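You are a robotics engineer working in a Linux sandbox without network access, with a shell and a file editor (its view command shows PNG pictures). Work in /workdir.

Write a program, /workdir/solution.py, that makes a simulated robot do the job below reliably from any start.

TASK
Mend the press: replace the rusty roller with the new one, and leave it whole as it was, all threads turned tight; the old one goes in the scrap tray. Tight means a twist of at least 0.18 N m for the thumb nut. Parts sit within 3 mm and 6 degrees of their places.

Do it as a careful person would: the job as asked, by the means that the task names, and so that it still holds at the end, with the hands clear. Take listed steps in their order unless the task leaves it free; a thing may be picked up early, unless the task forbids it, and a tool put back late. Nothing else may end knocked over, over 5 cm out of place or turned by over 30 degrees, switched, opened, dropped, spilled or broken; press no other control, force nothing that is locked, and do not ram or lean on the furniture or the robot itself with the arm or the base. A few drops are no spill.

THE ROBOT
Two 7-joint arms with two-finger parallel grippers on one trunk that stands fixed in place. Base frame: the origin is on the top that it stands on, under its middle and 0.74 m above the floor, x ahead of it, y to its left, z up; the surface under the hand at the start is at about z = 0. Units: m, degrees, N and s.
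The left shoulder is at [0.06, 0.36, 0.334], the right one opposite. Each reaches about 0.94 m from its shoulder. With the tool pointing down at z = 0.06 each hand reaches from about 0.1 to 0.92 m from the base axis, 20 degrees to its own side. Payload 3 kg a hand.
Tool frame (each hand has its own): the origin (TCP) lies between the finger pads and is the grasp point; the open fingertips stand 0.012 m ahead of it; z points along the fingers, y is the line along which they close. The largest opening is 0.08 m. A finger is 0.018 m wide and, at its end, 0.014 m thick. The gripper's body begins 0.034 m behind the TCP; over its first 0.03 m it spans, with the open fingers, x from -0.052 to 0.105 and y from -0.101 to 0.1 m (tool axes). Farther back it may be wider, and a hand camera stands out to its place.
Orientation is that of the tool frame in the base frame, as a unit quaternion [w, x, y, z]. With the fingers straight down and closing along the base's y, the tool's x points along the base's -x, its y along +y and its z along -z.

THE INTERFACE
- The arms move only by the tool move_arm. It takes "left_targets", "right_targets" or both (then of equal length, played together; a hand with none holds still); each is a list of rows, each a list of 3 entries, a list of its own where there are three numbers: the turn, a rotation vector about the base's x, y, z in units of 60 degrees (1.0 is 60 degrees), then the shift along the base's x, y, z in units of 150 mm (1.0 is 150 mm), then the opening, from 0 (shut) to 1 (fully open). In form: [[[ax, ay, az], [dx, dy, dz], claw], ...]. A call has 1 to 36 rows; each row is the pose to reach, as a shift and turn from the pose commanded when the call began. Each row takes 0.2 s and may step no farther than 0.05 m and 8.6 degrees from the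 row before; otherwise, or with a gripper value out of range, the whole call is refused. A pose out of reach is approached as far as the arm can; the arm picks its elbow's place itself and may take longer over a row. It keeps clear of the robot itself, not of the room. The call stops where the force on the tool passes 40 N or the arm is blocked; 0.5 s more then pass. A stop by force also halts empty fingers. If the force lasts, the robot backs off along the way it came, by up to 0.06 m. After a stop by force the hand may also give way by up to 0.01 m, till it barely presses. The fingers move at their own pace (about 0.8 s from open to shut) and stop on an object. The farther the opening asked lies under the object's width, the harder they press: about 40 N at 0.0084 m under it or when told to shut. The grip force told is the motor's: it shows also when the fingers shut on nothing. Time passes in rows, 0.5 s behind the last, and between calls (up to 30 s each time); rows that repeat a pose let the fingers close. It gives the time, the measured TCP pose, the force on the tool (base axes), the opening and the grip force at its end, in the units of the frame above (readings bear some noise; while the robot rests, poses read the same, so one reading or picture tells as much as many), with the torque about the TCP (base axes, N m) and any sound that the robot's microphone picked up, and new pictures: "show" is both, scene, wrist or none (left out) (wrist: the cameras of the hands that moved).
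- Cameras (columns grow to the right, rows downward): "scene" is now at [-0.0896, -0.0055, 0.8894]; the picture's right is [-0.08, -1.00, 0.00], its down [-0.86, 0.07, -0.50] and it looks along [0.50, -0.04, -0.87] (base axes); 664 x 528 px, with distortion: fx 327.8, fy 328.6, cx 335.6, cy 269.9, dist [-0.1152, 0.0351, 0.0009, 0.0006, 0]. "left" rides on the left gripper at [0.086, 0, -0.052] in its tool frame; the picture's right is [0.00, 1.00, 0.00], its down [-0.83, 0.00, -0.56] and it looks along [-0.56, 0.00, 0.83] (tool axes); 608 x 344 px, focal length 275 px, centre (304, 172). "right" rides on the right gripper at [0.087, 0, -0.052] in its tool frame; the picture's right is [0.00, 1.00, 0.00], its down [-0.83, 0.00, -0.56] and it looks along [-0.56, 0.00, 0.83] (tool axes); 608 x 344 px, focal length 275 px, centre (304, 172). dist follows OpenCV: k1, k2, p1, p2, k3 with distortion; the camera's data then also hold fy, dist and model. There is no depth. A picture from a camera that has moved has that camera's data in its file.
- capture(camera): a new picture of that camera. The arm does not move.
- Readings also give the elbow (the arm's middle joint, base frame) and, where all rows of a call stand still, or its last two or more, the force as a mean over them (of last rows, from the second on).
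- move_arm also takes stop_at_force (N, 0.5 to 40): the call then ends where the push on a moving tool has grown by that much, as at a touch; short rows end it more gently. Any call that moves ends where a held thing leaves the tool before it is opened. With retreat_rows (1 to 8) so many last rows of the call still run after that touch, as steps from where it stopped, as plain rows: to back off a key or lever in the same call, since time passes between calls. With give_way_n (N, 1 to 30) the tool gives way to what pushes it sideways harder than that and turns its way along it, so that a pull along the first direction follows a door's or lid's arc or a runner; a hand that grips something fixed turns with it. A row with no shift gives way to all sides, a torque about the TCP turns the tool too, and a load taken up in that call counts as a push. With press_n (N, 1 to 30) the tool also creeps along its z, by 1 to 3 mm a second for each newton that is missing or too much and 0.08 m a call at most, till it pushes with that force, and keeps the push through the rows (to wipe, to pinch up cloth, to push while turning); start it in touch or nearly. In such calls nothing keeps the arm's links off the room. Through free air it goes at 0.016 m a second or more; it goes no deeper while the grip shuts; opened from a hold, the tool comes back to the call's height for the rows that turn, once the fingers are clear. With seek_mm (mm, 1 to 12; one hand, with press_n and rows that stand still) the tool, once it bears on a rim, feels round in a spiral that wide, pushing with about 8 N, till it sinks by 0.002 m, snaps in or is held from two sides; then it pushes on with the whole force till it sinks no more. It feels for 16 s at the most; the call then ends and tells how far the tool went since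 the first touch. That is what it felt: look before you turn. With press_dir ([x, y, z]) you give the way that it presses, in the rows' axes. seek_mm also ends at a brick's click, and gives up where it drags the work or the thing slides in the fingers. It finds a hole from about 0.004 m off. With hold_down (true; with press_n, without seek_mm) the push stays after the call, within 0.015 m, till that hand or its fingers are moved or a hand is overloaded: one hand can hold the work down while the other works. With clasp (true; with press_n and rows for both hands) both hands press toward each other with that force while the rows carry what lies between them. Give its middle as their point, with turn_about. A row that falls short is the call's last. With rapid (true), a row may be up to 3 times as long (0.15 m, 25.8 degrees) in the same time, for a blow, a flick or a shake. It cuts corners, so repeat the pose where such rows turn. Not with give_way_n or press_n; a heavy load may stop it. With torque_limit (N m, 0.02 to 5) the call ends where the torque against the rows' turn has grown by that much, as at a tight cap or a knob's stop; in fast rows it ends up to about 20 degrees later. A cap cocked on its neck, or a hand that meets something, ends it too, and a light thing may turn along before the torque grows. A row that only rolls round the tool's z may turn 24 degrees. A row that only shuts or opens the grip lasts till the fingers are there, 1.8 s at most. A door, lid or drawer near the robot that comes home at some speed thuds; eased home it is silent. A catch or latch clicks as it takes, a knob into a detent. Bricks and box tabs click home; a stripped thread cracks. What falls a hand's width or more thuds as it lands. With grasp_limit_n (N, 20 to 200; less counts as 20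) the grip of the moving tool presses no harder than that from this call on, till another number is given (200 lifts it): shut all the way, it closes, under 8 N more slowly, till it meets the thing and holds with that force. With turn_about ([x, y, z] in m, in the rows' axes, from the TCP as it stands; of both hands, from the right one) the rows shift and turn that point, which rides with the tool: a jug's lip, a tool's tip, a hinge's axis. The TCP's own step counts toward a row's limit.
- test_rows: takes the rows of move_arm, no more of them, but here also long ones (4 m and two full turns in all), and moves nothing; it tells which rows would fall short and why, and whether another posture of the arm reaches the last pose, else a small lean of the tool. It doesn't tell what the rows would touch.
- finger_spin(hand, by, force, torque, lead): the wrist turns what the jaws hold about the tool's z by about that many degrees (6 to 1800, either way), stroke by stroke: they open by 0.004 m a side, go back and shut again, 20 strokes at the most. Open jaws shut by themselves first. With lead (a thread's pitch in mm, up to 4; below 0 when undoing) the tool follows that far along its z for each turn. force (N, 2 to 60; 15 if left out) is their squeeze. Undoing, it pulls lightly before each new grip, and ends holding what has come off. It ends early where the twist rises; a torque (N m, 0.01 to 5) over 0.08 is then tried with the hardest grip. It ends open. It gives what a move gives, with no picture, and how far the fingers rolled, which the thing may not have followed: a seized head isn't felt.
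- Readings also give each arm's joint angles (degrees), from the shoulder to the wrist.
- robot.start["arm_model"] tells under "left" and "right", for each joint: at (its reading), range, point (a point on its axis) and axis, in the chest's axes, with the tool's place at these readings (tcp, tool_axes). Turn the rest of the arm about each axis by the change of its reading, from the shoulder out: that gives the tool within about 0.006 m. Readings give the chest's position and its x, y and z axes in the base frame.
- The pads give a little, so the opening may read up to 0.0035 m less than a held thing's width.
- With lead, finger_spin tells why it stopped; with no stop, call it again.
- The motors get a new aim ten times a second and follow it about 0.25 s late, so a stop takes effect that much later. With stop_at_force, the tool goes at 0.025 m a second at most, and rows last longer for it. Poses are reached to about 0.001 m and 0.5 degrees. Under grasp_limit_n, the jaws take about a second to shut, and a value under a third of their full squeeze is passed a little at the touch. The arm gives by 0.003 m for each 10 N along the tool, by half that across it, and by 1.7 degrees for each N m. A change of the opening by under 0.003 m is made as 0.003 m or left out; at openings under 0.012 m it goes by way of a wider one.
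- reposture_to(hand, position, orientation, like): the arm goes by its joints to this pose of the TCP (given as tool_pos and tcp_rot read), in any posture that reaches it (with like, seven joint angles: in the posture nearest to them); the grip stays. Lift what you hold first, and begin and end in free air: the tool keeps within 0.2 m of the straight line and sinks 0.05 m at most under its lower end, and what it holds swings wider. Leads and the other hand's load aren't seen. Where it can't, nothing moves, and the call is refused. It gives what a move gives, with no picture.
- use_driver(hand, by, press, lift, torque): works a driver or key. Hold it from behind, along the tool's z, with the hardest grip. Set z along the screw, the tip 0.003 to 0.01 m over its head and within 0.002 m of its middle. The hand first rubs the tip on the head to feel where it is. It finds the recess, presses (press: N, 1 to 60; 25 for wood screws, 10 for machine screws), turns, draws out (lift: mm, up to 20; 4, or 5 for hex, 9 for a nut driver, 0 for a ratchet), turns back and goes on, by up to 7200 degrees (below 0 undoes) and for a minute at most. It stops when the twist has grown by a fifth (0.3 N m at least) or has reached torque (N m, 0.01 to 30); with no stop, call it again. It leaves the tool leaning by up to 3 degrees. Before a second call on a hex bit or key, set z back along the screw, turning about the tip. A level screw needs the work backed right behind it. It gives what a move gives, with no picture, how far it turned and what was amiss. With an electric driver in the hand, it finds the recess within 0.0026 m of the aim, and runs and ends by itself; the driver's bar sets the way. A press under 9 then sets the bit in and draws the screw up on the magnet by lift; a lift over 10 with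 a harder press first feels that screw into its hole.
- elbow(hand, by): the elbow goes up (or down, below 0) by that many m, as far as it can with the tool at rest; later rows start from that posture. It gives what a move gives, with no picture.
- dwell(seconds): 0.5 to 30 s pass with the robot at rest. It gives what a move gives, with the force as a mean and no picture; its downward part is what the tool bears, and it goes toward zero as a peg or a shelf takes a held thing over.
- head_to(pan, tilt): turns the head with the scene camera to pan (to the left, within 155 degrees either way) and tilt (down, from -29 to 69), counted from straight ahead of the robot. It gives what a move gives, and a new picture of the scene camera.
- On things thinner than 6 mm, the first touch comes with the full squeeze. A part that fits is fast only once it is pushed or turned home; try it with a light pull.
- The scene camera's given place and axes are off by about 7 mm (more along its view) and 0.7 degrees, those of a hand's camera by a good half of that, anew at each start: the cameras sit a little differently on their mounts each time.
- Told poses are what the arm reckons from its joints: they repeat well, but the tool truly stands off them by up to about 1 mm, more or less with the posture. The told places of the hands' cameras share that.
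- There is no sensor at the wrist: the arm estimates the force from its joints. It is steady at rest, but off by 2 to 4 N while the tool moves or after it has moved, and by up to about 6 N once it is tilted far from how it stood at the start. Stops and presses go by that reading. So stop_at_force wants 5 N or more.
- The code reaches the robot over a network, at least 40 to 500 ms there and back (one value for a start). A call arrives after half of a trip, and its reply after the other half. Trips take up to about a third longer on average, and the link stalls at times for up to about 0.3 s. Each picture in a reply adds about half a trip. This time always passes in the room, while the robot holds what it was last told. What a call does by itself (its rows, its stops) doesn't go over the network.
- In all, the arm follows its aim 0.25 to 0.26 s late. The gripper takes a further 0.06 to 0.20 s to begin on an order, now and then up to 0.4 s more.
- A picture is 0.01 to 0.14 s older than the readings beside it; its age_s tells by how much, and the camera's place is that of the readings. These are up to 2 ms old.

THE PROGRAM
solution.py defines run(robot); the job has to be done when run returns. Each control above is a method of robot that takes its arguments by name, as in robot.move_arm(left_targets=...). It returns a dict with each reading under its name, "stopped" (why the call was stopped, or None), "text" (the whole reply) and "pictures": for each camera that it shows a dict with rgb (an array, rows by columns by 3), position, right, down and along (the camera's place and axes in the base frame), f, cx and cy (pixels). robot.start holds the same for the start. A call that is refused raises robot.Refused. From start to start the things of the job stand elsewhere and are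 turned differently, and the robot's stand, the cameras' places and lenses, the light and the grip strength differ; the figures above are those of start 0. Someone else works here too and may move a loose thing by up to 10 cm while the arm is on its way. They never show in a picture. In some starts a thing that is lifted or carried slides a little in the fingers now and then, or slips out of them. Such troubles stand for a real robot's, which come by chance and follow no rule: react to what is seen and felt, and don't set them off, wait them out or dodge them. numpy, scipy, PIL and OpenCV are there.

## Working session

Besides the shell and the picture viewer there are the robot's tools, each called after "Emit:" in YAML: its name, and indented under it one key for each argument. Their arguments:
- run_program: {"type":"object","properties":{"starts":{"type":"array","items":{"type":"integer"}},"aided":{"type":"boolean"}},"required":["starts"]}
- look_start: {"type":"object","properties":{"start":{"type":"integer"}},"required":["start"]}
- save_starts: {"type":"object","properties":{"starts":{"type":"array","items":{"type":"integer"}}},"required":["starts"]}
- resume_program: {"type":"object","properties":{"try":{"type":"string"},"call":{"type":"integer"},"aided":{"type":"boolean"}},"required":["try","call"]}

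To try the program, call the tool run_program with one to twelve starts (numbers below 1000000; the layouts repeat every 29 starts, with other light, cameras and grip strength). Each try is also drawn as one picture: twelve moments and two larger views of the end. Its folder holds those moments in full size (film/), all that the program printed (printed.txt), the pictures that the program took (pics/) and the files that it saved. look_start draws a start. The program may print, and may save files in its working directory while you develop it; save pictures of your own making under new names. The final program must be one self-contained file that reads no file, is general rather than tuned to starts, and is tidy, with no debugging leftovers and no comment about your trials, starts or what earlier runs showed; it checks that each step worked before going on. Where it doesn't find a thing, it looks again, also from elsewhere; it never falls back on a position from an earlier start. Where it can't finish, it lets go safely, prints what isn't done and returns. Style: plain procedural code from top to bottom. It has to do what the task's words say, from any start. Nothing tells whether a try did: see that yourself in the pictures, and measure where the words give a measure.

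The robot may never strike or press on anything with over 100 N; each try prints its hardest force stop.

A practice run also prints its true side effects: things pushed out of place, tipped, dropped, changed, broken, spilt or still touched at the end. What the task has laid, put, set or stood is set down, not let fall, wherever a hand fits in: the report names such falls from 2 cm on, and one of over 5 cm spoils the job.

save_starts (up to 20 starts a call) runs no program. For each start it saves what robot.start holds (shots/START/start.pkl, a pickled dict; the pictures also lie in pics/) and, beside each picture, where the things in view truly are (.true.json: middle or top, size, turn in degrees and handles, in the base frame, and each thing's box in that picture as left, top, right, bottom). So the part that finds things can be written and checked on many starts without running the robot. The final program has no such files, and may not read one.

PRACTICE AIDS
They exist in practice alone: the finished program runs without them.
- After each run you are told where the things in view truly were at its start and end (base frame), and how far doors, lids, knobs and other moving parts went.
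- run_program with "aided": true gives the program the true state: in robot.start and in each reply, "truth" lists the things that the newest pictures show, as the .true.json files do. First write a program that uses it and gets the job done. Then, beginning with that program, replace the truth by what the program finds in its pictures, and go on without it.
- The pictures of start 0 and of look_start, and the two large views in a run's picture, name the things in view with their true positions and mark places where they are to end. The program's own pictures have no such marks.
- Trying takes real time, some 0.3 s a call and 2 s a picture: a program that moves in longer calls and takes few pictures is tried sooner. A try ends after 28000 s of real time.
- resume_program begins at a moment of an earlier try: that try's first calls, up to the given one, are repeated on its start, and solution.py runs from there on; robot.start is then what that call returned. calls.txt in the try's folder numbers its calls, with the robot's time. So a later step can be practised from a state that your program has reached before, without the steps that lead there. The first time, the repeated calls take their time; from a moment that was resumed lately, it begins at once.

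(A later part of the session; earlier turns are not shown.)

```bash
cd /workdir; cat src/b_vision.py
```

```text
# ---------------------------------------------------------------- seeing

def ramp(values, zero, one):
    return np.clip((values - zero) / (one - zero), 0, 1)


def colour_maps(image):
    """For each pixel and colour, from 0 to 1, how well they match. Light counts from that of the mat."""
    light = image.max(2)
    plain = light - image.min(2) < 0.19 * light
    mat = np.clip(np.median(np.r_[light[plain & (light < 95)], 60]), 35, 85)
    white = np.median(np.vstack([image[plain & (light > 1.7 * mat)], np.ones(3)]), 0)
    hue, strength, light = cv2.split(cv2.cvtColor(np.float32(image * white.mean() / white / mat), cv2.COLOR_RGB2HSV))
    teal, red, yellow, rust, wood = (ramp(abs((hue - middle + 180) % 360 - 180), width + 4, width - 4)
                                     for middle, width in ((178, 26), (355, 13), (42, 15), (18, 11), (38, 18)))
    return np.dstack([teal * ramp(strength, 0.25, 0.4), red * ramp(strength, 0.35, 0.5),
                      yellow * ramp(strength, 0.5, 0.62), rust * ramp(strength, 0.25, 0.4),
                      ramp(strength, 0.24, 0.16) * ramp(light, 1.2, 1.6),
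                      ramp(strength, 0.3, 0.18) * (0.35 + 0.65 * ramp(light, 1.15, 1.5)),
                      ramp(strength, 0.45, 0.3) * ramp(light, 1.75, 1.35),
                      wood * ramp(strength, 0.18, 0.26) * ramp(light, 1.1, 1.5), np.zeros_like(hue)])


def make_view(picture, tool, near):
    """A picture of the hand's camera, with the tool's pose and the shapes that ride with the hand."""
    image = cv2.GaussianBlur(picture['rgb'].astype(np.float32), (0, 0), 0.7)
    return SimpleNamespace(picture=picture, image=image, colours=colour_maps(image), tool=tool, near=near,
                           hand=job.hand, f=picture['f'], centre=np.array([picture['cx'], picture['cy']]) - 0.5,
                           size=np.array(image.shape[1::-1]))


def camera(view):
    return view.tool @ job.mounts[view.hand]


def others_in(view, thing=None):
    """All that is known to be in a picture besides a thing."""
    return known(thing, job.held) + [other for other in view.near if not thing or other.solids is not thing.solids]


def project(view, points):
    """The pixels of points, their depths, and which of them lie in the picture."""
    local = apply(inv(camera(view)), points)
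    pixels = local[..., :2] / np.maximum(local[..., 2:], MM) * view.f + view.centre
    return pixels, local[..., 2], ((pixels > 2) & (pixels < view.size - 3)).all(-1)


def sight(view, pixels):
    """The camera's place, and the rays through pixels, one unit deep."""
    eye = camera(view)
    return eye[:3, 3], np.c_[(pixels - view.centre) / view.f, np.ones(len(pixels))] @ eye[:3, :3].T


def sample(image, pixels):
    """Interpolated values at a two-dimensional array of pixels."""
    pixels = pixels.astype(np.float32)
    return cv2.remap(image, pixels[..., 0], pixels[..., 1], cv2.INTER_LINEAR, borderMode=cv2.BORDER_REPLICATE)


def unhidden(view, points, scene):
    eye = camera(view)[:3, 3]
    return project(view, points)[2] & (cast(scene, eye, points - eye, 0.3 * MM)[0] > 1)


def outline(thing, eye):
    """Points on a thing's sharp edges and on the flanks of its rods, and the edges' directions."""
    rows, eye = [thing.creases], apply(inv(thing.pose), eye)
    for _, middle, half, axis in thing.solids:
        if axis is not None:
            along = np.eye(3)[axis]
            toward = (eye - middle) * (1 - along)
            lean = min(1, half[axis - 1] / norm(toward))
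            for side in (-1, 1):
                out = (lean * toward + side * np.sqrt(1 - lean ** 2) * np.cross(along, toward)) / norm(toward)
                points = middle + out * half + spread(0.9 * half[axis], 3 * MM) * along
                points = points[~within(thing.solids, points + 0.2 * MM * out)]
                rows.append((points, np.tile(along, (len(points), 1))))
    points, along = (np.vstack(column) for column in zip(*rows))
    return apply(thing.pose, points), along @ thing.pose[:3, :3].T


def find_edges(view, thing, reach):
    """Looks for each visible edge point of a thing within reach pixels of where it should be."""
    scene = others_in(view, thing) + [thing]
    points, along = outline(thing, camera(view)[:3, 3])
    seen = unhidden(view, points, scene)
    if seen.sum() < 4:
        return None
    points, pixels = points[seen], project(view, points[seen])[0]
    run = project(view, points + 0.1 * MM * along[seen])[0] - pixels
    run /= norm(run, axis=1)[:, None] + 1e-12
    across = run[:, ::-1] * (1, -1)
    steps = np.arange(-reach - 2, reach + 2.1, 0.5)
    lines = pixels[:, None] + steps[:, None] * across[:, None]
    profile = np.mean([sample(view.image, lines + k * run[:, None]) for k in (-1.5, 0, 1.5)], 0)
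    slope = norm(profile[:, 5:-3] - profile[:, 3:-5], axis=2)
    contrast = slope / (profile[:, 4:-4].mean(2) + 30)
    index = np.arange(len(points))
    maps = view.colours[tuple(np.clip(lines.round().astype(int), 0, view.size - 1).T[::-1])].transpose(1, 0, 2)
    before, after = (cast(scene, *sight(view, pixels + k * across))[1] for k in (-1.5, 1.5))
    fitting = 1.0
    for part_of_line, own, facing in ((maps[:, :-8], before, after), (maps[:, 8:], after, before)):
        fitting = fitting * np.where(own[:, None] == OTHER, 1 - part_of_line[index, :, facing],
                                     part_of_line[index, :, own])
    merit = contrast / (contrast + 0.1) * (0.4 + 0.6 * fitting)
    peaks = (slope[:, 1:-1] >= slope[:, :-2]) * (slope[:, 1:-1] > slope[:, 2:])
    best = (merit[:, 1:-1] * peaks * np.exp(-(steps[5:-5] / reach) ** 2)).argmax(1) + 1
    low, peak, high = (slope[index, best + k] for k in (-1, 0, 1))
    offset = steps[best + 4] + 0.25 * np.clip((low - high) / np.minimum(low - 2 * peak + high, -1e-6), -1, 1)
    weight = peaks.any(1) * ramp(contrast[index, best], 0.025, 0.1) * (0.4 + 0.6 * fitting[index, best])
    return SimpleNamespace(points=points, pixels=pixels, across=across, merit=merit, offset=offset,
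                           weight=weight, border=before != after)


def vote(views, thing, slack, axes):
    """Moves a thing to that of many poses nearby where its edges meet those in the pictures best."""
    start = thing.pose
    for scale, reach in ((1.2, 30), (0.4, 14), (0.15, 8)):
        poses, votes, count = scatter(thing.pose, slack * scale, 1500, axes), 0, 1
        for view in views:
            edges = find_edges(view, thing, reach)
            if edges is not None:
                own = apply(inv(thing.pose), edges.points)
                pixels = project(view, apply(poses, own))[0]
                steps = (((pixels - edges.pixels) * edges.across).sum(2) + reach) * 2
                merit = cv2.blur(edges.merit, (reach // 4 * 2 - 1, 1))
                votes += merit[np.arange(len(own)), np.clip(steps.round().astype(int), 0, 4 * reach)].sum(1)
                count += len(own)
        turns = Rotation.from_matrix(poses[:, :3, :3] @ start[:3, :3].T).as_rotvec()
        strain = np.c_[(poses[:, :3, 3] - start[:3, 3]) @ axes, turns @ axes] / (slack + 1e-6)
        thing.pose = poses[np.argmax(votes / count - 0.008 * (strain ** 2).sum(1))]


def fit(views, thing, slack, axes=np.eye(3), mount_slack=0.0, reaches=(4, 3, 2)):
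    """Moves a thing, and with mount_slack turns the camera about the tool centre, till the edges agree.

    slack tells by how much each of three shifts and three turns, in the given axes, may be off.
    """
    slack, total = np.r_[slack, [mount_slack] * 3], np.zeros(9)
    for reach in reaches:
        rows, offsets, weights = [np.zeros((0, 9))], [[]], [[]]
        for view in views:
            eye, edges = camera(view), find_edges(view, thing, reach)
            if edges is not None:
                local = apply(inv(eye), edges.points)
                pull = np.c_[edges.across, -(edges.across * local[:, :2]).sum(1) / local[:, 2]] * view.f / local[:, 2:]
                push = pull @ eye[:3, :3].T
                rows.append(slack * np.c_[push @ axes, np.cross(edges.points - thing.pose[:3, 3], push) @ axes,
                                          np.cross(view.tool[:3, 3] - edges.points, push) @ view.tool[:3, :3]])
                offsets.append(edges.offset), weights.append(edges.weight)
        rows, offsets, weights = np.vstack(rows), np.concatenate(offsets), np.concatenate(weights)
        step = np.zeros(9)
        for width in np.geomspace(reach, reach / 4, 8):
            weighted = rows.T * weights / (1 + ((offsets - rows @ step) / width) ** 2)
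            step = np.linalg.solve(weighted @ rows + np.eye(9), weighted @ offsets - total)
        total += step
        shift, turn, swivel = (step * slack).reshape(3, 3)
        thing.pose = nudged(thing.pose, axes @ shift, axes @ turn)
        job.mounts[job.hand] = pose(turn=swivel) @ job.mounts[job.hand]


def agreement(views, thing):
    """From 0 to 1, how well the pictures show the thing where it is thought to be."""
    inner = apply(thing.pose, thing.middle + thing.half / 2 * [[1, 1, 0], [1, -1, 0], [-1, 1, 0], [-1, -1, 0]])
    if any(within(other.solids, apply(inv(other.pose), inner)).sum() > 2 for other in known(thing)):
        return 0
    if lowest(thing, thing.pose) < on_map(job.floor, inner).min() - 5 * MM:
        return 0
    sums = np.full(5, 1e-9)
    for view in views:
        points, sides, colours = thing.skin
        points = apply(thing.pose, points)
        area = np.maximum(0, ((camera(view)[:3, 3] - points) * (sides @ thing.pose[:3, :3].T)).sum(1))
        seen = unhidden(view, points, others_in(view, thing) + [thing])
        column, row = project(view, points[seen])[0].round().astype(int).T
        sums[:3] += area.sum(), area[seen].sum(), area[seen] @ view.colours[row, column, colours[seen]]
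        edges = find_edges(view, thing, 3)
        if edges is not None:
            count = np.where(edges.border, 1, 0.3)
            sums[3:] += count.sum(), count @ (ramp(edges.weight, 0, 0.6) * ramp(abs(edges.offset), 1.8, 0.8))
    whole, visible, coloured, expected, found = sums
    return ramp(visible / whole, 0.03, 0.12) * ramp(coloured / visible, 0.2, 0.75) * found / expected


def evidence(view, thing):
    """Per pixel and colour, how much better the thing explains it than what else is known there."""
    pixels = np.dstack(np.meshgrid(*(np.arange(0, n, 2) for n in view.size)))
    depth, behind = cast(others_in(view, thing), *sight(view, pixels.reshape(-1, 2)))
    maps = view.colours[::2, ::2]
    behind = behind.reshape(maps.shape[:2] + (1,))
    explained = np.take_along_axis(maps, behind, 2)
    width = int(thing.radius * view.f / camera(view)[2, 3]) + 6
    around = cv2.blur(maps * (behind == OTHER), (width, width))
    return maps - np.maximum(explained, 0.3 + 0.5 * around), depth.reshape(maps.shape[:2])


def rate(thing, poses, views, proofs, count):
    """How much of the pictures each of many poses of a thing would explain."""
    points, sides, colours = (column[:count] for column in thing.skin)
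    scores = np.zeros(len(poses))
    for view, (gain, depth) in zip(views, proofs):
        for k in range(0, len(poses), 2000):
            local = (inv(camera(view)) @ poses[k:k + 2000]).astype(np.float32)
            x, y, z = (local[:, :3, :3] @ points.T.astype(np.float32) + local[:, :3, 3:]).transpose(1, 0, 2)
            z = np.maximum(z, MM)
            eye = -np.einsum('nji,nj->ni', local[:, :3, :3], local[:, :3, 3])
            area = np.maximum(0, eye @ sides.T - (points * sides).sum(1)) / norm(eye, axis=1)[:, None]
            column, row = (((w / z * view.f + c) / 2).round().astype(int) for w, c in zip((x, y), view.centre))
            seen = (column >= 0) & (column < depth.shape[1]) & (row >= 0) & (row < depth.shape[0])
            column, row = column * seen, row * seen
            scores[k:k + 2000] += (area * seen * (z < depth[row, column] + 3 * MM) * gain[row, column, colours]).sum(1)
    return scores


def settle(views, thing, slack, axes=np.eye(3)):
    """Refines a pose that is nearly right, and gives its agreement."""
    vote(views, thing, slack, axes)
    fit(views, thing, slack, axes)
    return agreement(views, thing)


def search(views, thing, guesses, slack, tries=5):
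    """Refines a thing's pose and the most telling of many guessed ones. Leaves the best and gives its agreement."""
    proofs = [evidence(view, thing) for view in views]
    scores, found = rate(thing, guesses, views, proofs, 90), []
    if thing.pose is not None:
        found.append((settle(views, thing, slack), 1.15, thing.pose))
    for _ in range(tries):
        first = thing.pose = guesses[scores.argmax()]
        for scale in (1.5, 1, 0.5):
            near = scatter(thing.pose, FLAT * scale, 150)
            thing.pose = near[rate(thing, near, views, proofs, 400).argmax()]
        found.append((settle(views, thing, slack), 1, thing.pose))
        alike = np.einsum('nij,ij->n', guesses[:, :3, :3], first[:3, :3]) > 2.7
        scores[alike & (norm(guesses[:, :3, 3] - first[:3, 3], axis=1) < thing.radius / 2)] = -np.inf
    qualities, favour, poses = map(np.array, zip(*found))
    best = np.argmax(qualities * favour * np.maximum(rate(thing, poses, views, proofs, 400), 1e-6))
    thing.pose = poses[best]
    return qualities[best]


def scatter(start, slack, count, axes=np.eye(3)):
    """A pose, followed by random ones around it."""
    moves = job.random.normal(size=(count, 6)) * slack
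    moves[0] = 0
    return nudged(start, moves[:, :3] @ axes.T, moves[:, 3:] @ axes.T)


def lying(thing, place, reach, count, askew=0.0):
    """Random poses near a place, of a thing that rests on the mat or on something: on a face, or askew."""
    rests = pose(turn=np.array([0 * X, 2 * X, X, -X, Y, -Y]) * 90 * DEG)
    face = job.random.integers(thing.faces, size=count) * job.random.integers(2, size=count)
    leans = job.random.normal(size=(count, 3)) * (X + Y) * 25 * DEG * (job.random.random((count, 1)) < askew)
    poses = pose(turn=leans) @ pose(turn=job.random.uniform(-np.pi, np.pi, (count, 1)) * Z) @ rests[face]
    middles = np.c_[place[:2] + job.random.uniform(-reach, reach, (count, 2)), np.ones(count)]
    ground, below = on_map(job.floor, middles), 1 - cast(known(thing), middles, -Z)[0]
    middles[:, 2] = np.where(job.random.random(count) < 0.7, np.maximum(below, ground), ground)
    poses[:, :3, 3] = middles + (abs(poses[:, 2, :3]) @ thing.half)[:, None] * Z - poses[:, :3, :3] @ thing.middle
    return poses[on_map(job.clutter, middles) < ground + 0.06]


# ---------------------------------------------------------------- the map of the table

def blank_map():
    job.cells = np.mgrid[-0.2:1.0:CELL, -0.9:0.9:CELL, 0:1][..., 0].transpose(1, 2, 0)
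    job.bare, job.open, job.mat = np.zeros((3, *job.cells.shape[:2]), bool)
    job.floor = job.clutter = np.full(job.cells.shape[:2], MAT)


def on_map(layer, points):
    index = ((points[..., :2] - job.cells[0, 0, :2]) / CELL).round().astype(int)
    index = np.clip(index, 0, np.array(layer.shape) - 1)
    return layer[index[..., 0], index[..., 1]]


def depth_in(region):
    """For each cell of a region, how far it lies from the region's edge."""
    return cv2.distanceTransform(np.uint8(region), cv2.DIST_L2, 5) * CELL


def round_press(region):
    """The piece of a region that hangs together with the press's place."""
    _, labels = cv2.connectedComponents(np.uint8(region))
    return labels == on_map(labels, centre(job.press))


def map_table(views):
    """Notes where the pictures show bare mat or table.

    Whatever covers the rest may be steep and tall, and beyond the table's far edge there may be a wall.
    """
    ground = job.press.pose[2, 3]
    points = job.cells.reshape(-1, 3) + ground * Z
    for view in views:
        seen = np.flatnonzero(unhidden(view, points, others_in(view)))
        column, row = project(view, points[seen])[0].round().astype(int).T
        job.bare.flat[seen] = view.colours[row, column, BLACK] > 0.7
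        job.open.flat[seen] |= view.colours[row, column, WOOD] > 0.6
    taken = tops(job.held) > -np.inf
    if not job.mat.any():
        patch = cv2.findNonZero(np.uint8(round_press(depth_in(job.bare | taken) > 2 * CELL)))
        corners = np.int32(cv2.boxPoints(cv2.minAreaRect(patch)).round())
        job.mat = depth_in(cv2.fillConvexPoly(np.ones(taken.shape, np.uint8), corners, 0)) <= 2 * CELL
        job.floor = np.where(job.mat, ground, ground - MAT)
    job.bare &= job.mat
    table = round_press(depth_in(~(job.mat | job.open | taken)) <= CELL)
    job.open &= table
    job.clutter = job.floor + np.minimum(2 * depth_in(~table), 0.26)
    job.clutter[job.cells[..., 0] > np.percentile(job.cells[table][:, 0], 99) - 0.01] = 2


def tops(*besides):
    """For each cell, the height of the known thing that stands there."""
    return 1 - cast(known(*besides), job.cells.reshape(-1, 3) + Z, -Z)[0].reshape(job.cells.shape[:2])


def skyline(*besides):
    return np.maximum(tops(*besides), job.clutter)


def clash(tools, gap, heights):
    """For each of a stack of tool poses, how deep the hand would reach into what stands on the table."""
    points = apply(tools, hand_points(gap))
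    return (on_map(heights, points) - points[..., 2]).max(1)
```

```bash
cd /workdir; cat src/c_motion.py src/d_look.py
```

```text
# ---------------------------------------------------------------- moving

def call(control, **arguments):
    """Works a control that gives readings. Tells why it stopped, if it did."""
    try:
        job.reply = getattr(job.robot, control)(**arguments)
    except job.robot.Refused as refusal:
        raise Setback(f'{control} was refused: {refusal}')
    return job.reply['stopped']


def reading(name):
    return job.reply[f'{job.hand}_{name}']


def measured():
    w, x, y, z = reading('tcp_rot')
    return pose(reading('tool_pos'), Rotation.from_quat([x, y, z, w]).as_rotvec())


def from_shoulder(place, hand):
    return place[..., :2] - job.reply['chest position'][:2] - job.arms[hand]['point'][0][:2]


def in_range(place, hand):
    distance = norm(from_shoulder(place, hand), axis=-1)
    return (distance > 0.31) & (distance < 0.78)


def easy_yaw(place):
    """The hand's turn at which the wrist stands in the middle of its range."""
    away = from_shoulder(place, job.hand)
    return np.arctan2(away[..., 1], away[..., 0]) + SIDES[job.hand] * np.mean(job.arms[job.hand]['range'][6]) * DEG


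def wrap(angle):
    return (angle + np.pi) % (2 * np.pi) - np.pi


def twist(tool):
    """How far a pose turns the wrist from the middle of its range."""
    return wrap(np.arctan2(-tool[..., 0, 1], tool[..., 1, 1]) - easy_yaw(tool[..., :3, 3]))


def wound():
    """How far the wrist stands from the middle of its range."""
    return SIDES[job.hand] * (reading('joint angles')[6] - np.mean(job.arms[job.hand]['range'][6])) * DEG


def course(goal):
    """The shift, lean and turn about the vertical that lead to a pose within the wrist's range."""
    winding = wrap(wound() + twist(goal) - twist(job.tool)) - wound()
    swing = winding + wrap(easy_yaw(goal[:3, 3]) - easy_yaw(job.tool[:3, 3]))
    return *between(job.tool, nudged(goal, turn=-swing * Z)), swing


def part_way(start, way, shares):
    shift, lean, swing = way
    return [nudged(nudged(start, share * shift, share * lean), turn=share * swing * Z) for share in shares]


def targets(path):
    """Tool poses as the rows of a call."""
    return {f'{job.hand}_targets': [[(turn / (60 * DEG)).tolist(), (shift / 0.15).tolist(), job.opening / 0.08]
                                    for shift, turn in (between(job.tool, tool) for tool in path)]}


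def move(path, **options):
    """Plays tool poses and keeps track of the commanded pose and of the held thing. Tells if it touched."""
    way = path[-1][:3, 3] - job.tool[:3, 3]
    stopped = call('move_arm', **targets(path), **options) or ''
    shift, turn = between(path[-1], measured())
    if 'as much as was asked' in stopped:
        job.tool = nudged(path[-1], way * (shift @ way) / (way @ way))
    elif stopped or norm(shift) > 4 * MM or norm(turn) > 3 * DEG:
        job.tool = measured()
    else:
        job.tool = nudged(path[-1], 0.25 * shift, 0.25 * turn)
    if job.held:
        thing = job.held
        thing.pose = measured() @ job.hold
        if 'left the tool' in stopped or reading('finger_gap') < 0.5 * job.span:
            job.held, thing.lost = None, True
            raise Setback(f'the {thing.name} slipped out of the fingers')
    if 'out of reach' in job.reply['text']:
        job.tool, job.cramped = measured(), True
        raise Setback('the arm fell short')
    if stopped and 'stop_at_force' not in options:
        raise Setback(f'the hand met something: {stopped}')
    return bool(stopped)


def line(goal):
    """Goes straight to a pose through free air, starting and ending softly."""
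    start, way = job.tool, course(goal)
    rows = 1.5 * max(norm(way[0]) / (0.035 if job.held else 0.047), (norm(way[1]) + abs(way[2])) / (8.2 * DEG))
    legs = int(rows / 27) + 1
    times = np.linspace(0, 1, int(rows / legs) + 3)[1:]
    for leg in range(legs):
        move(part_way(start, way, (leg + times ** 2 * (3 - 2 * times)) / legs))


def touch(shift, force=6, pace=3 * MM):
    """Shifts the hand slowly till it meets something. Tells whether it did."""
    legs = int(norm(shift) / pace / 35) + 1
    shares = np.linspace(0, 1, int(norm(shift) / pace / legs) + 2)[1:, None] / legs
    return any(move([nudged(job.tool, step) for step in shares * shift], stop_at_force=force) for _ in range(legs))


def hang(tool):
    """How far the fingers or the held thing reach below the tool centre."""
    if not job.held:
        return 0.015
    return max(0.015, tool[2, 3] - lowest(job.held, tool @ job.hold))


def raised(tool, level):
    return nudged(tool, max(0, level - tool[2, 3]) * Z)


def safe_level(goal):
    """The height at which the hand passes over all that is known to stand on its way to a pose."""
    start, way = job.tool, goal[:2, 3] - job.tool[:2, 3]
    if norm(way) < 0.01 and norm(between(start, goal)[1]) < 8 * DEG:
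        return 0
    path = np.array(part_way(start, course(goal), np.linspace(0, 1, 9)))
    level = max(start[2, 3], goal[2, 3], 0 if job.held else 0.22,
                max(path[:, 2, 3] + clash(path, job.opening, job.clutter)) + hang(goal))
    for thing in known(job.held):
        off = centre(thing)[:2] - start[:2, 3]
        if norm(off - way * np.clip(off @ way / (way @ way + 1e-9), 0, 1)) < thing.radius + 0.1:
            top = centre(thing)[2] + abs(thing.pose[2, :3]) @ thing.half
            level = max(level, top + max(hang(start), hang(goal)) + 0.015)
    return level


def reachable(goal):
    """Whether the arm can travel to a pose."""
    level = safe_level(goal)
    path = [raised(tool, level) for tool in part_way(job.tool, course(goal), np.linspace(0, 1, 7))]
    path += [raised(goal, (level + goal[2, 3]) / 2), goal]
    return level < 0.7 and 'fall short' not in job.robot.test_rows(**targets(path))['text']


def travel(goal, opening=0.08):
    """Goes up, across and down. Empty fingers take on the opening on the way across."""
    level = safe_level(goal)
    if job.tool[2, 3] < level - 3 * MM:
        line(raised(job.tool, level))
    if not job.held:
        job.opening = min(opening, 0.08)
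    if goal[2, 3] < level - 3 * MM:
        line(raised(goal, level))
    line(goal)


def set_jaws(opening):
    job.opening = min(opening, 0.08)
    move([job.tool] * 3)


def spin(nut, degrees, **options):
    """Turns a thumb nut in strokes that keep the wrist off its stops. Tells why it stopped, if it did."""
    line(nudged(job.tool, turn=(np.sign(degrees) * BACKSWING - wound()) * Z))
    stopped = call('finger_spin', hand=job.hand, by=degrees, lead=float(np.sign(degrees)), **options) or ''
    job.tool, job.opening = measured(), reading('finger_gap')
    if 'come off' not in stopped and job.opening < nut.width + 4 * MM:
        set_jaws(nut.width + 8 * MM)
    return stopped


def take_hand(hand):
    job.hand = hand
    job.tool, job.opening = measured(), min(0.08, reading('finger_gap'))


def unwind():
    """If the arm is cramped or its upper arm twisted, brings it to a plain posture high over the press."""
    if not job.cramped and abs(reading('joint angles')[2]) < 35:
        return
    place = job.press.pose[:3, 3] * (1, 1, 0) + 0.36 * Z
    for share in (0, 0.1, 0.2, 0.3):
        if job.tool[2, 3] < 0.28:
            with suppress(Setback):
                line(nudged(raised(job.tool, 0.3), share * (place - job.tool[:3, 3]) * (1, 1, 0)))
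    x, y, z, w = Rotation.from_matrix(aim(place, easy_yaw(place))[:3, :3]).as_quat()
    ahead, aside = from_shoulder(place, job.hand)
    call('reposture_to', hand=job.hand, position=place.tolist(), orientation=[w, x, y, z],
         like=[float(abs(np.arctan2(aside, ahead)) / DEG), -15, 0, 125, 0, 70, -45])
    job.tool, job.cramped = measured(), False


def rest():
    """Takes the hand in use out of the way."""
    travel(aim((0.33, 0.62 * SIDES[job.hand], 0.4)))


# ---------------------------------------------------------------- looking for things

def look():
    move([job.tool], show='wrist')
    held = [shape(job.held.solids, job.held.pose)] if job.held else []
    return make_view(job.reply['pictures'][job.hand], measured(), [fingers(measured(), reading('finger_gap')), *held])


def look_at(target, stands):
    """Pictures of a place from stands (turn of the wrist and lean in degrees, distance), or from near them."""
    views, heights = [], cv2.dilate(skyline(job.held), np.ones((9, 9)))
    for turn, pitch, distance in stands:
        turns = sorted(range(-135, 136, 15), key=lambda other: abs(other - turn))
        for farther, other in ((farther, other) for farther in (0, 0.07, 0.14) for other in turns[:9]):
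            tool = aim(target, easy_yaw(target) + other * DEG, pitch * DEG)
            tool = tool @ pose(-np.array([0.086, 0, -0.052]) - (distance + farther) * np.array([-0.56, 0, 0.83]))
            free = clash(tool[None], 0.08, heights)[0] < -hang(tool)
            near = norm(from_shoulder(tool[:3, 3], job.hand)) < 0.72
            if free and near and abs(twist(tool)) < 140 * DEG and reachable(tool):
                travel(tool)
                views.append(look())
                break
    if not views:
        raise NoView('the hand cannot get a view')
    return views


def teal_places(picture):
    """Where the largest teal patches of a scene picture lie, taken at half the press's height."""
    image = cv2.GaussianBlur(picture['rgb'].astype(np.float32), (0, 0), 0.7)
    _, _, stats, middles = cv2.connectedComponentsWithStats(np.uint8(colour_maps(image)[..., TEAL] > 0.5))
    lens = np.array([[picture['f'], 0, picture['cx']], [0, picture.get('fy', picture['f']), picture['cy']], Z])
    places = []
    for k in 1 + np.argsort(-stats[1:, cv2.CC_STAT_AREA])[:2]:
        right, down = cv2.undistortPoints(middles[k].reshape(1, 1, 2), lens, picture.get('dist')).ravel()
        ray = right * picture['right'] + down * picture['down'] + picture['along']
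        place = picture['position'] + ray * (0.11 - picture['position'][2]) / ray[2]
        if ray[2] < 0 and in_range(place, job.hand):
            places.append(place)
    return places


def place_camera(views):
    """Measures the camera's place on the hand by the finger pads, which stay sharp where pictures are blended."""
    blend = {**views[0].picture, 'rgb': np.mean([view.picture['rgb'] for view in views], 0)}
    view, pads = make_view(blend, views[0].tool, []), pads_model()
    found = []
    for pads.pose in scatter(view.tool, SHIFTED, 12):
        found.append((settle([view], pads, SHIFTED), pads.pose))
    pads.pose = max(found, key=lambda option: option[0])[1]
    fit([view], pads, SHIFTED)
    job.mounts[job.hand] = inv(pads.pose) @ camera(view)


def calibrate(place):
    """Finds the press near a place, and how the hand's camera sits. Gives the pictures."""
    press, former, mount = job.press, job.press.pose, job.mounts[job.hand]
    views = look_at(place * (1, 1, 0) + (press.middle[2] + 0.06) * Z,
                    [(-90, 0, 0.2), (0, -20, 0.22), (0, 30, 0.26), (90, 0, 0.2)])
    press.pose = None
    if len(views) > 2:
        place_camera(views)
        search(views, press, lying(press, place, 0.07, 15000), FLAT)
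        for reaches in ((10, 7, 5), (4, 3, 2, 2)):
            fit(views, press, FLAT + (0, 0, MM, 0, 0, 0), mount_slack=0.6 * DEG, reaches=reaches)
        if min(agreement([view], press) for view in views) > 0.4:
            return views
    press.pose, job.mounts[job.hand] = former, mount
    raise Setback('this is not the press')


def find_press():
    """Looks round with the head for the press, then measures it with the hand's camera."""
    for pan, tilt in ((0, 62), (0, 62), (30, 55), (-30, 55), (0, 40)):
        call('head_to', pan=pan, tilt=tilt)
        for place in teal_places(job.reply['pictures']['scene']):
            with suppress(Setback):
                return calibrate(place)
        rest()
    raise GiveUp('the press is nowhere to be seen')


def use_hand_for(*places):
    """Changes to the hand that reaches the places best, or else to the favoured one. Tells if it changed."""
    hand = max(SIDES, key=lambda hand: ([in_range(place, hand) for place in places], hand == job.favoured))
    if hand == job.hand:
        return False
    rest()
    take_hand(hand)
    return True


def measure(thing, slack):
    """Looks closely and from three sides at a thing that has been spotted. Gives its agreement."""
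    views = look_at(centre(thing), [(side, 5, 0.15 + thing.radius) for side in (-90, 0, 90)])
    guesses = lying(thing, centre(thing), 0.02 + thing.radius / 2, 20000, askew=0.4 * thing.lost)
    search(views, thing, np.vstack([guesses, scatter(thing.pose, slack, 300)]), slack, tries=12)
    fit(views, thing, slack)
    quality = agreement(views, thing)
    if quality > 0.42:
        map_table(views)
    return quality


def find(thing):
    """Looks for a thing where it was last, then all over the table."""
    last = job.press.pose if thing.pose is None else thing.pose
    slack, thing.lost = (FREE, True) if hasattr(thing, 'seat') else (FLAT, False)
    around = [(0, -0.2), (0, 0.2), (-0.15, 0), (0.15, 0), (0.1, -0.45), (0, 0.45), (0.25, -0.25)]
    places = [last[:3, 3]] * 2 + [apply(job.press.pose, np.array([u, v, 0])) for u, v in around] + [last[:3, 3]]
    best, found, before = 0.42, None, thing.pose
    for k, place in enumerate(places, job.setbacks):
        place = place * (1, 1, 0) + 0.04 * Z
        try:
            views = look_at(place, [((60, -60, 0)[k % 3], 20, 0.34 - 0.04 * (k % 2))])
            map_table(views)
            guesses = [lying(thing, place, reach, 30000, askew=0.2 * thing.lost) for reach in (0.1, 0.27)]
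            if hasattr(thing, 'seat'):
                guesses.append(pose(np.linspace(0, thing.rim, 8)[:, None] * Z) @ job.press.pose @ thing.seat)
            if search(views, thing, np.vstack(guesses), slack, tries=8) > 0.2:
                quality = measure(thing, slack)
                if quality > best:
                    best, found = quality, thing.pose
        except NoView:
            pass
        finally:
            thing.pose = before
        if best > 0.55:
            break
    if found is None:
        raise Setback(f'the {thing.name} is nowhere to be seen')
    thing.pose, thing.lost = nearest(thing, found, last), False


def still_there(thing, view):
    """Brings a resting thing's pose up to date, and tells whether it lay where it was thought to lie."""
    before = thing.pose
    quality = search([view], thing, scatter(before, np.array([0.05, 0.05, 0, 0, 0, 15 * DEG]), 5000), FLAT, tries=3)
    if quality > 0.4 and apart(thing, before, thing.pose) < 8 * MM:
        thing.pose = nearest(thing, thing.pose, before)
        return True
    thing.pose = before
    find(thing)
    return False


def check_on(thing):
    """Goes to look whether a thing lies where it is thought to lie."""
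    return still_there(thing, look_at(centre(thing), [(0, 0, 0.15 + thing.radius)])[0])


def check_hold(view, ignore=0.0):
    """Measures how the held thing sits in the fingers; a change under ignore is taken for noise."""
    thing, tool = job.held, measured()
    for slack in (HELD, 2.5 * HELD):
        thing.pose = tool @ job.hold
        if settle([view], thing, slack, tool[:3, :3]) > 0.4:
            if apart(thing, tool @ job.hold, thing.pose) > ignore:
                job.hold = inv(tool) @ thing.pose
            break
    thing.pose = tool @ job.hold


def survey():
    """Finds the press, the scrap tray and the new roller, and maps the free places around them."""
    take_hand('left')
    find_press()
    rest()
    take_hand('right')
    views = find_press()
    wide = [view for side in (-0.2, 0.2) for view in look_at(apply(job.press.pose, side * Y), [(0, 25, 0.4)])]
    either_way, qualities = job.press.pose @ job.press.twins, []
    for job.press.pose in either_way:
        qualities.append(agreement(wide, job.press))
    job.press.pose = either_way[np.argmax(qualities)]
    map_table(views + wide)
    for thing in (job.tray, job.new):
        guesses = lying(thing, job.press.pose[:3, 3], 0.36, 100000)
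        on_mat = on_map(depth_in(job.floor == job.floor.max()), guesses[:, :3, 3]) > thing.half[0] + 2 * CELL
        seen = search(wide, thing, guesses[on_mat], FLAT, tries=8) > 0.4
        thing.pose = nearest(thing, thing.pose, job.press.pose) if seen else None


def locate(thing):
    if thing.pose is None:
        find(thing)
```

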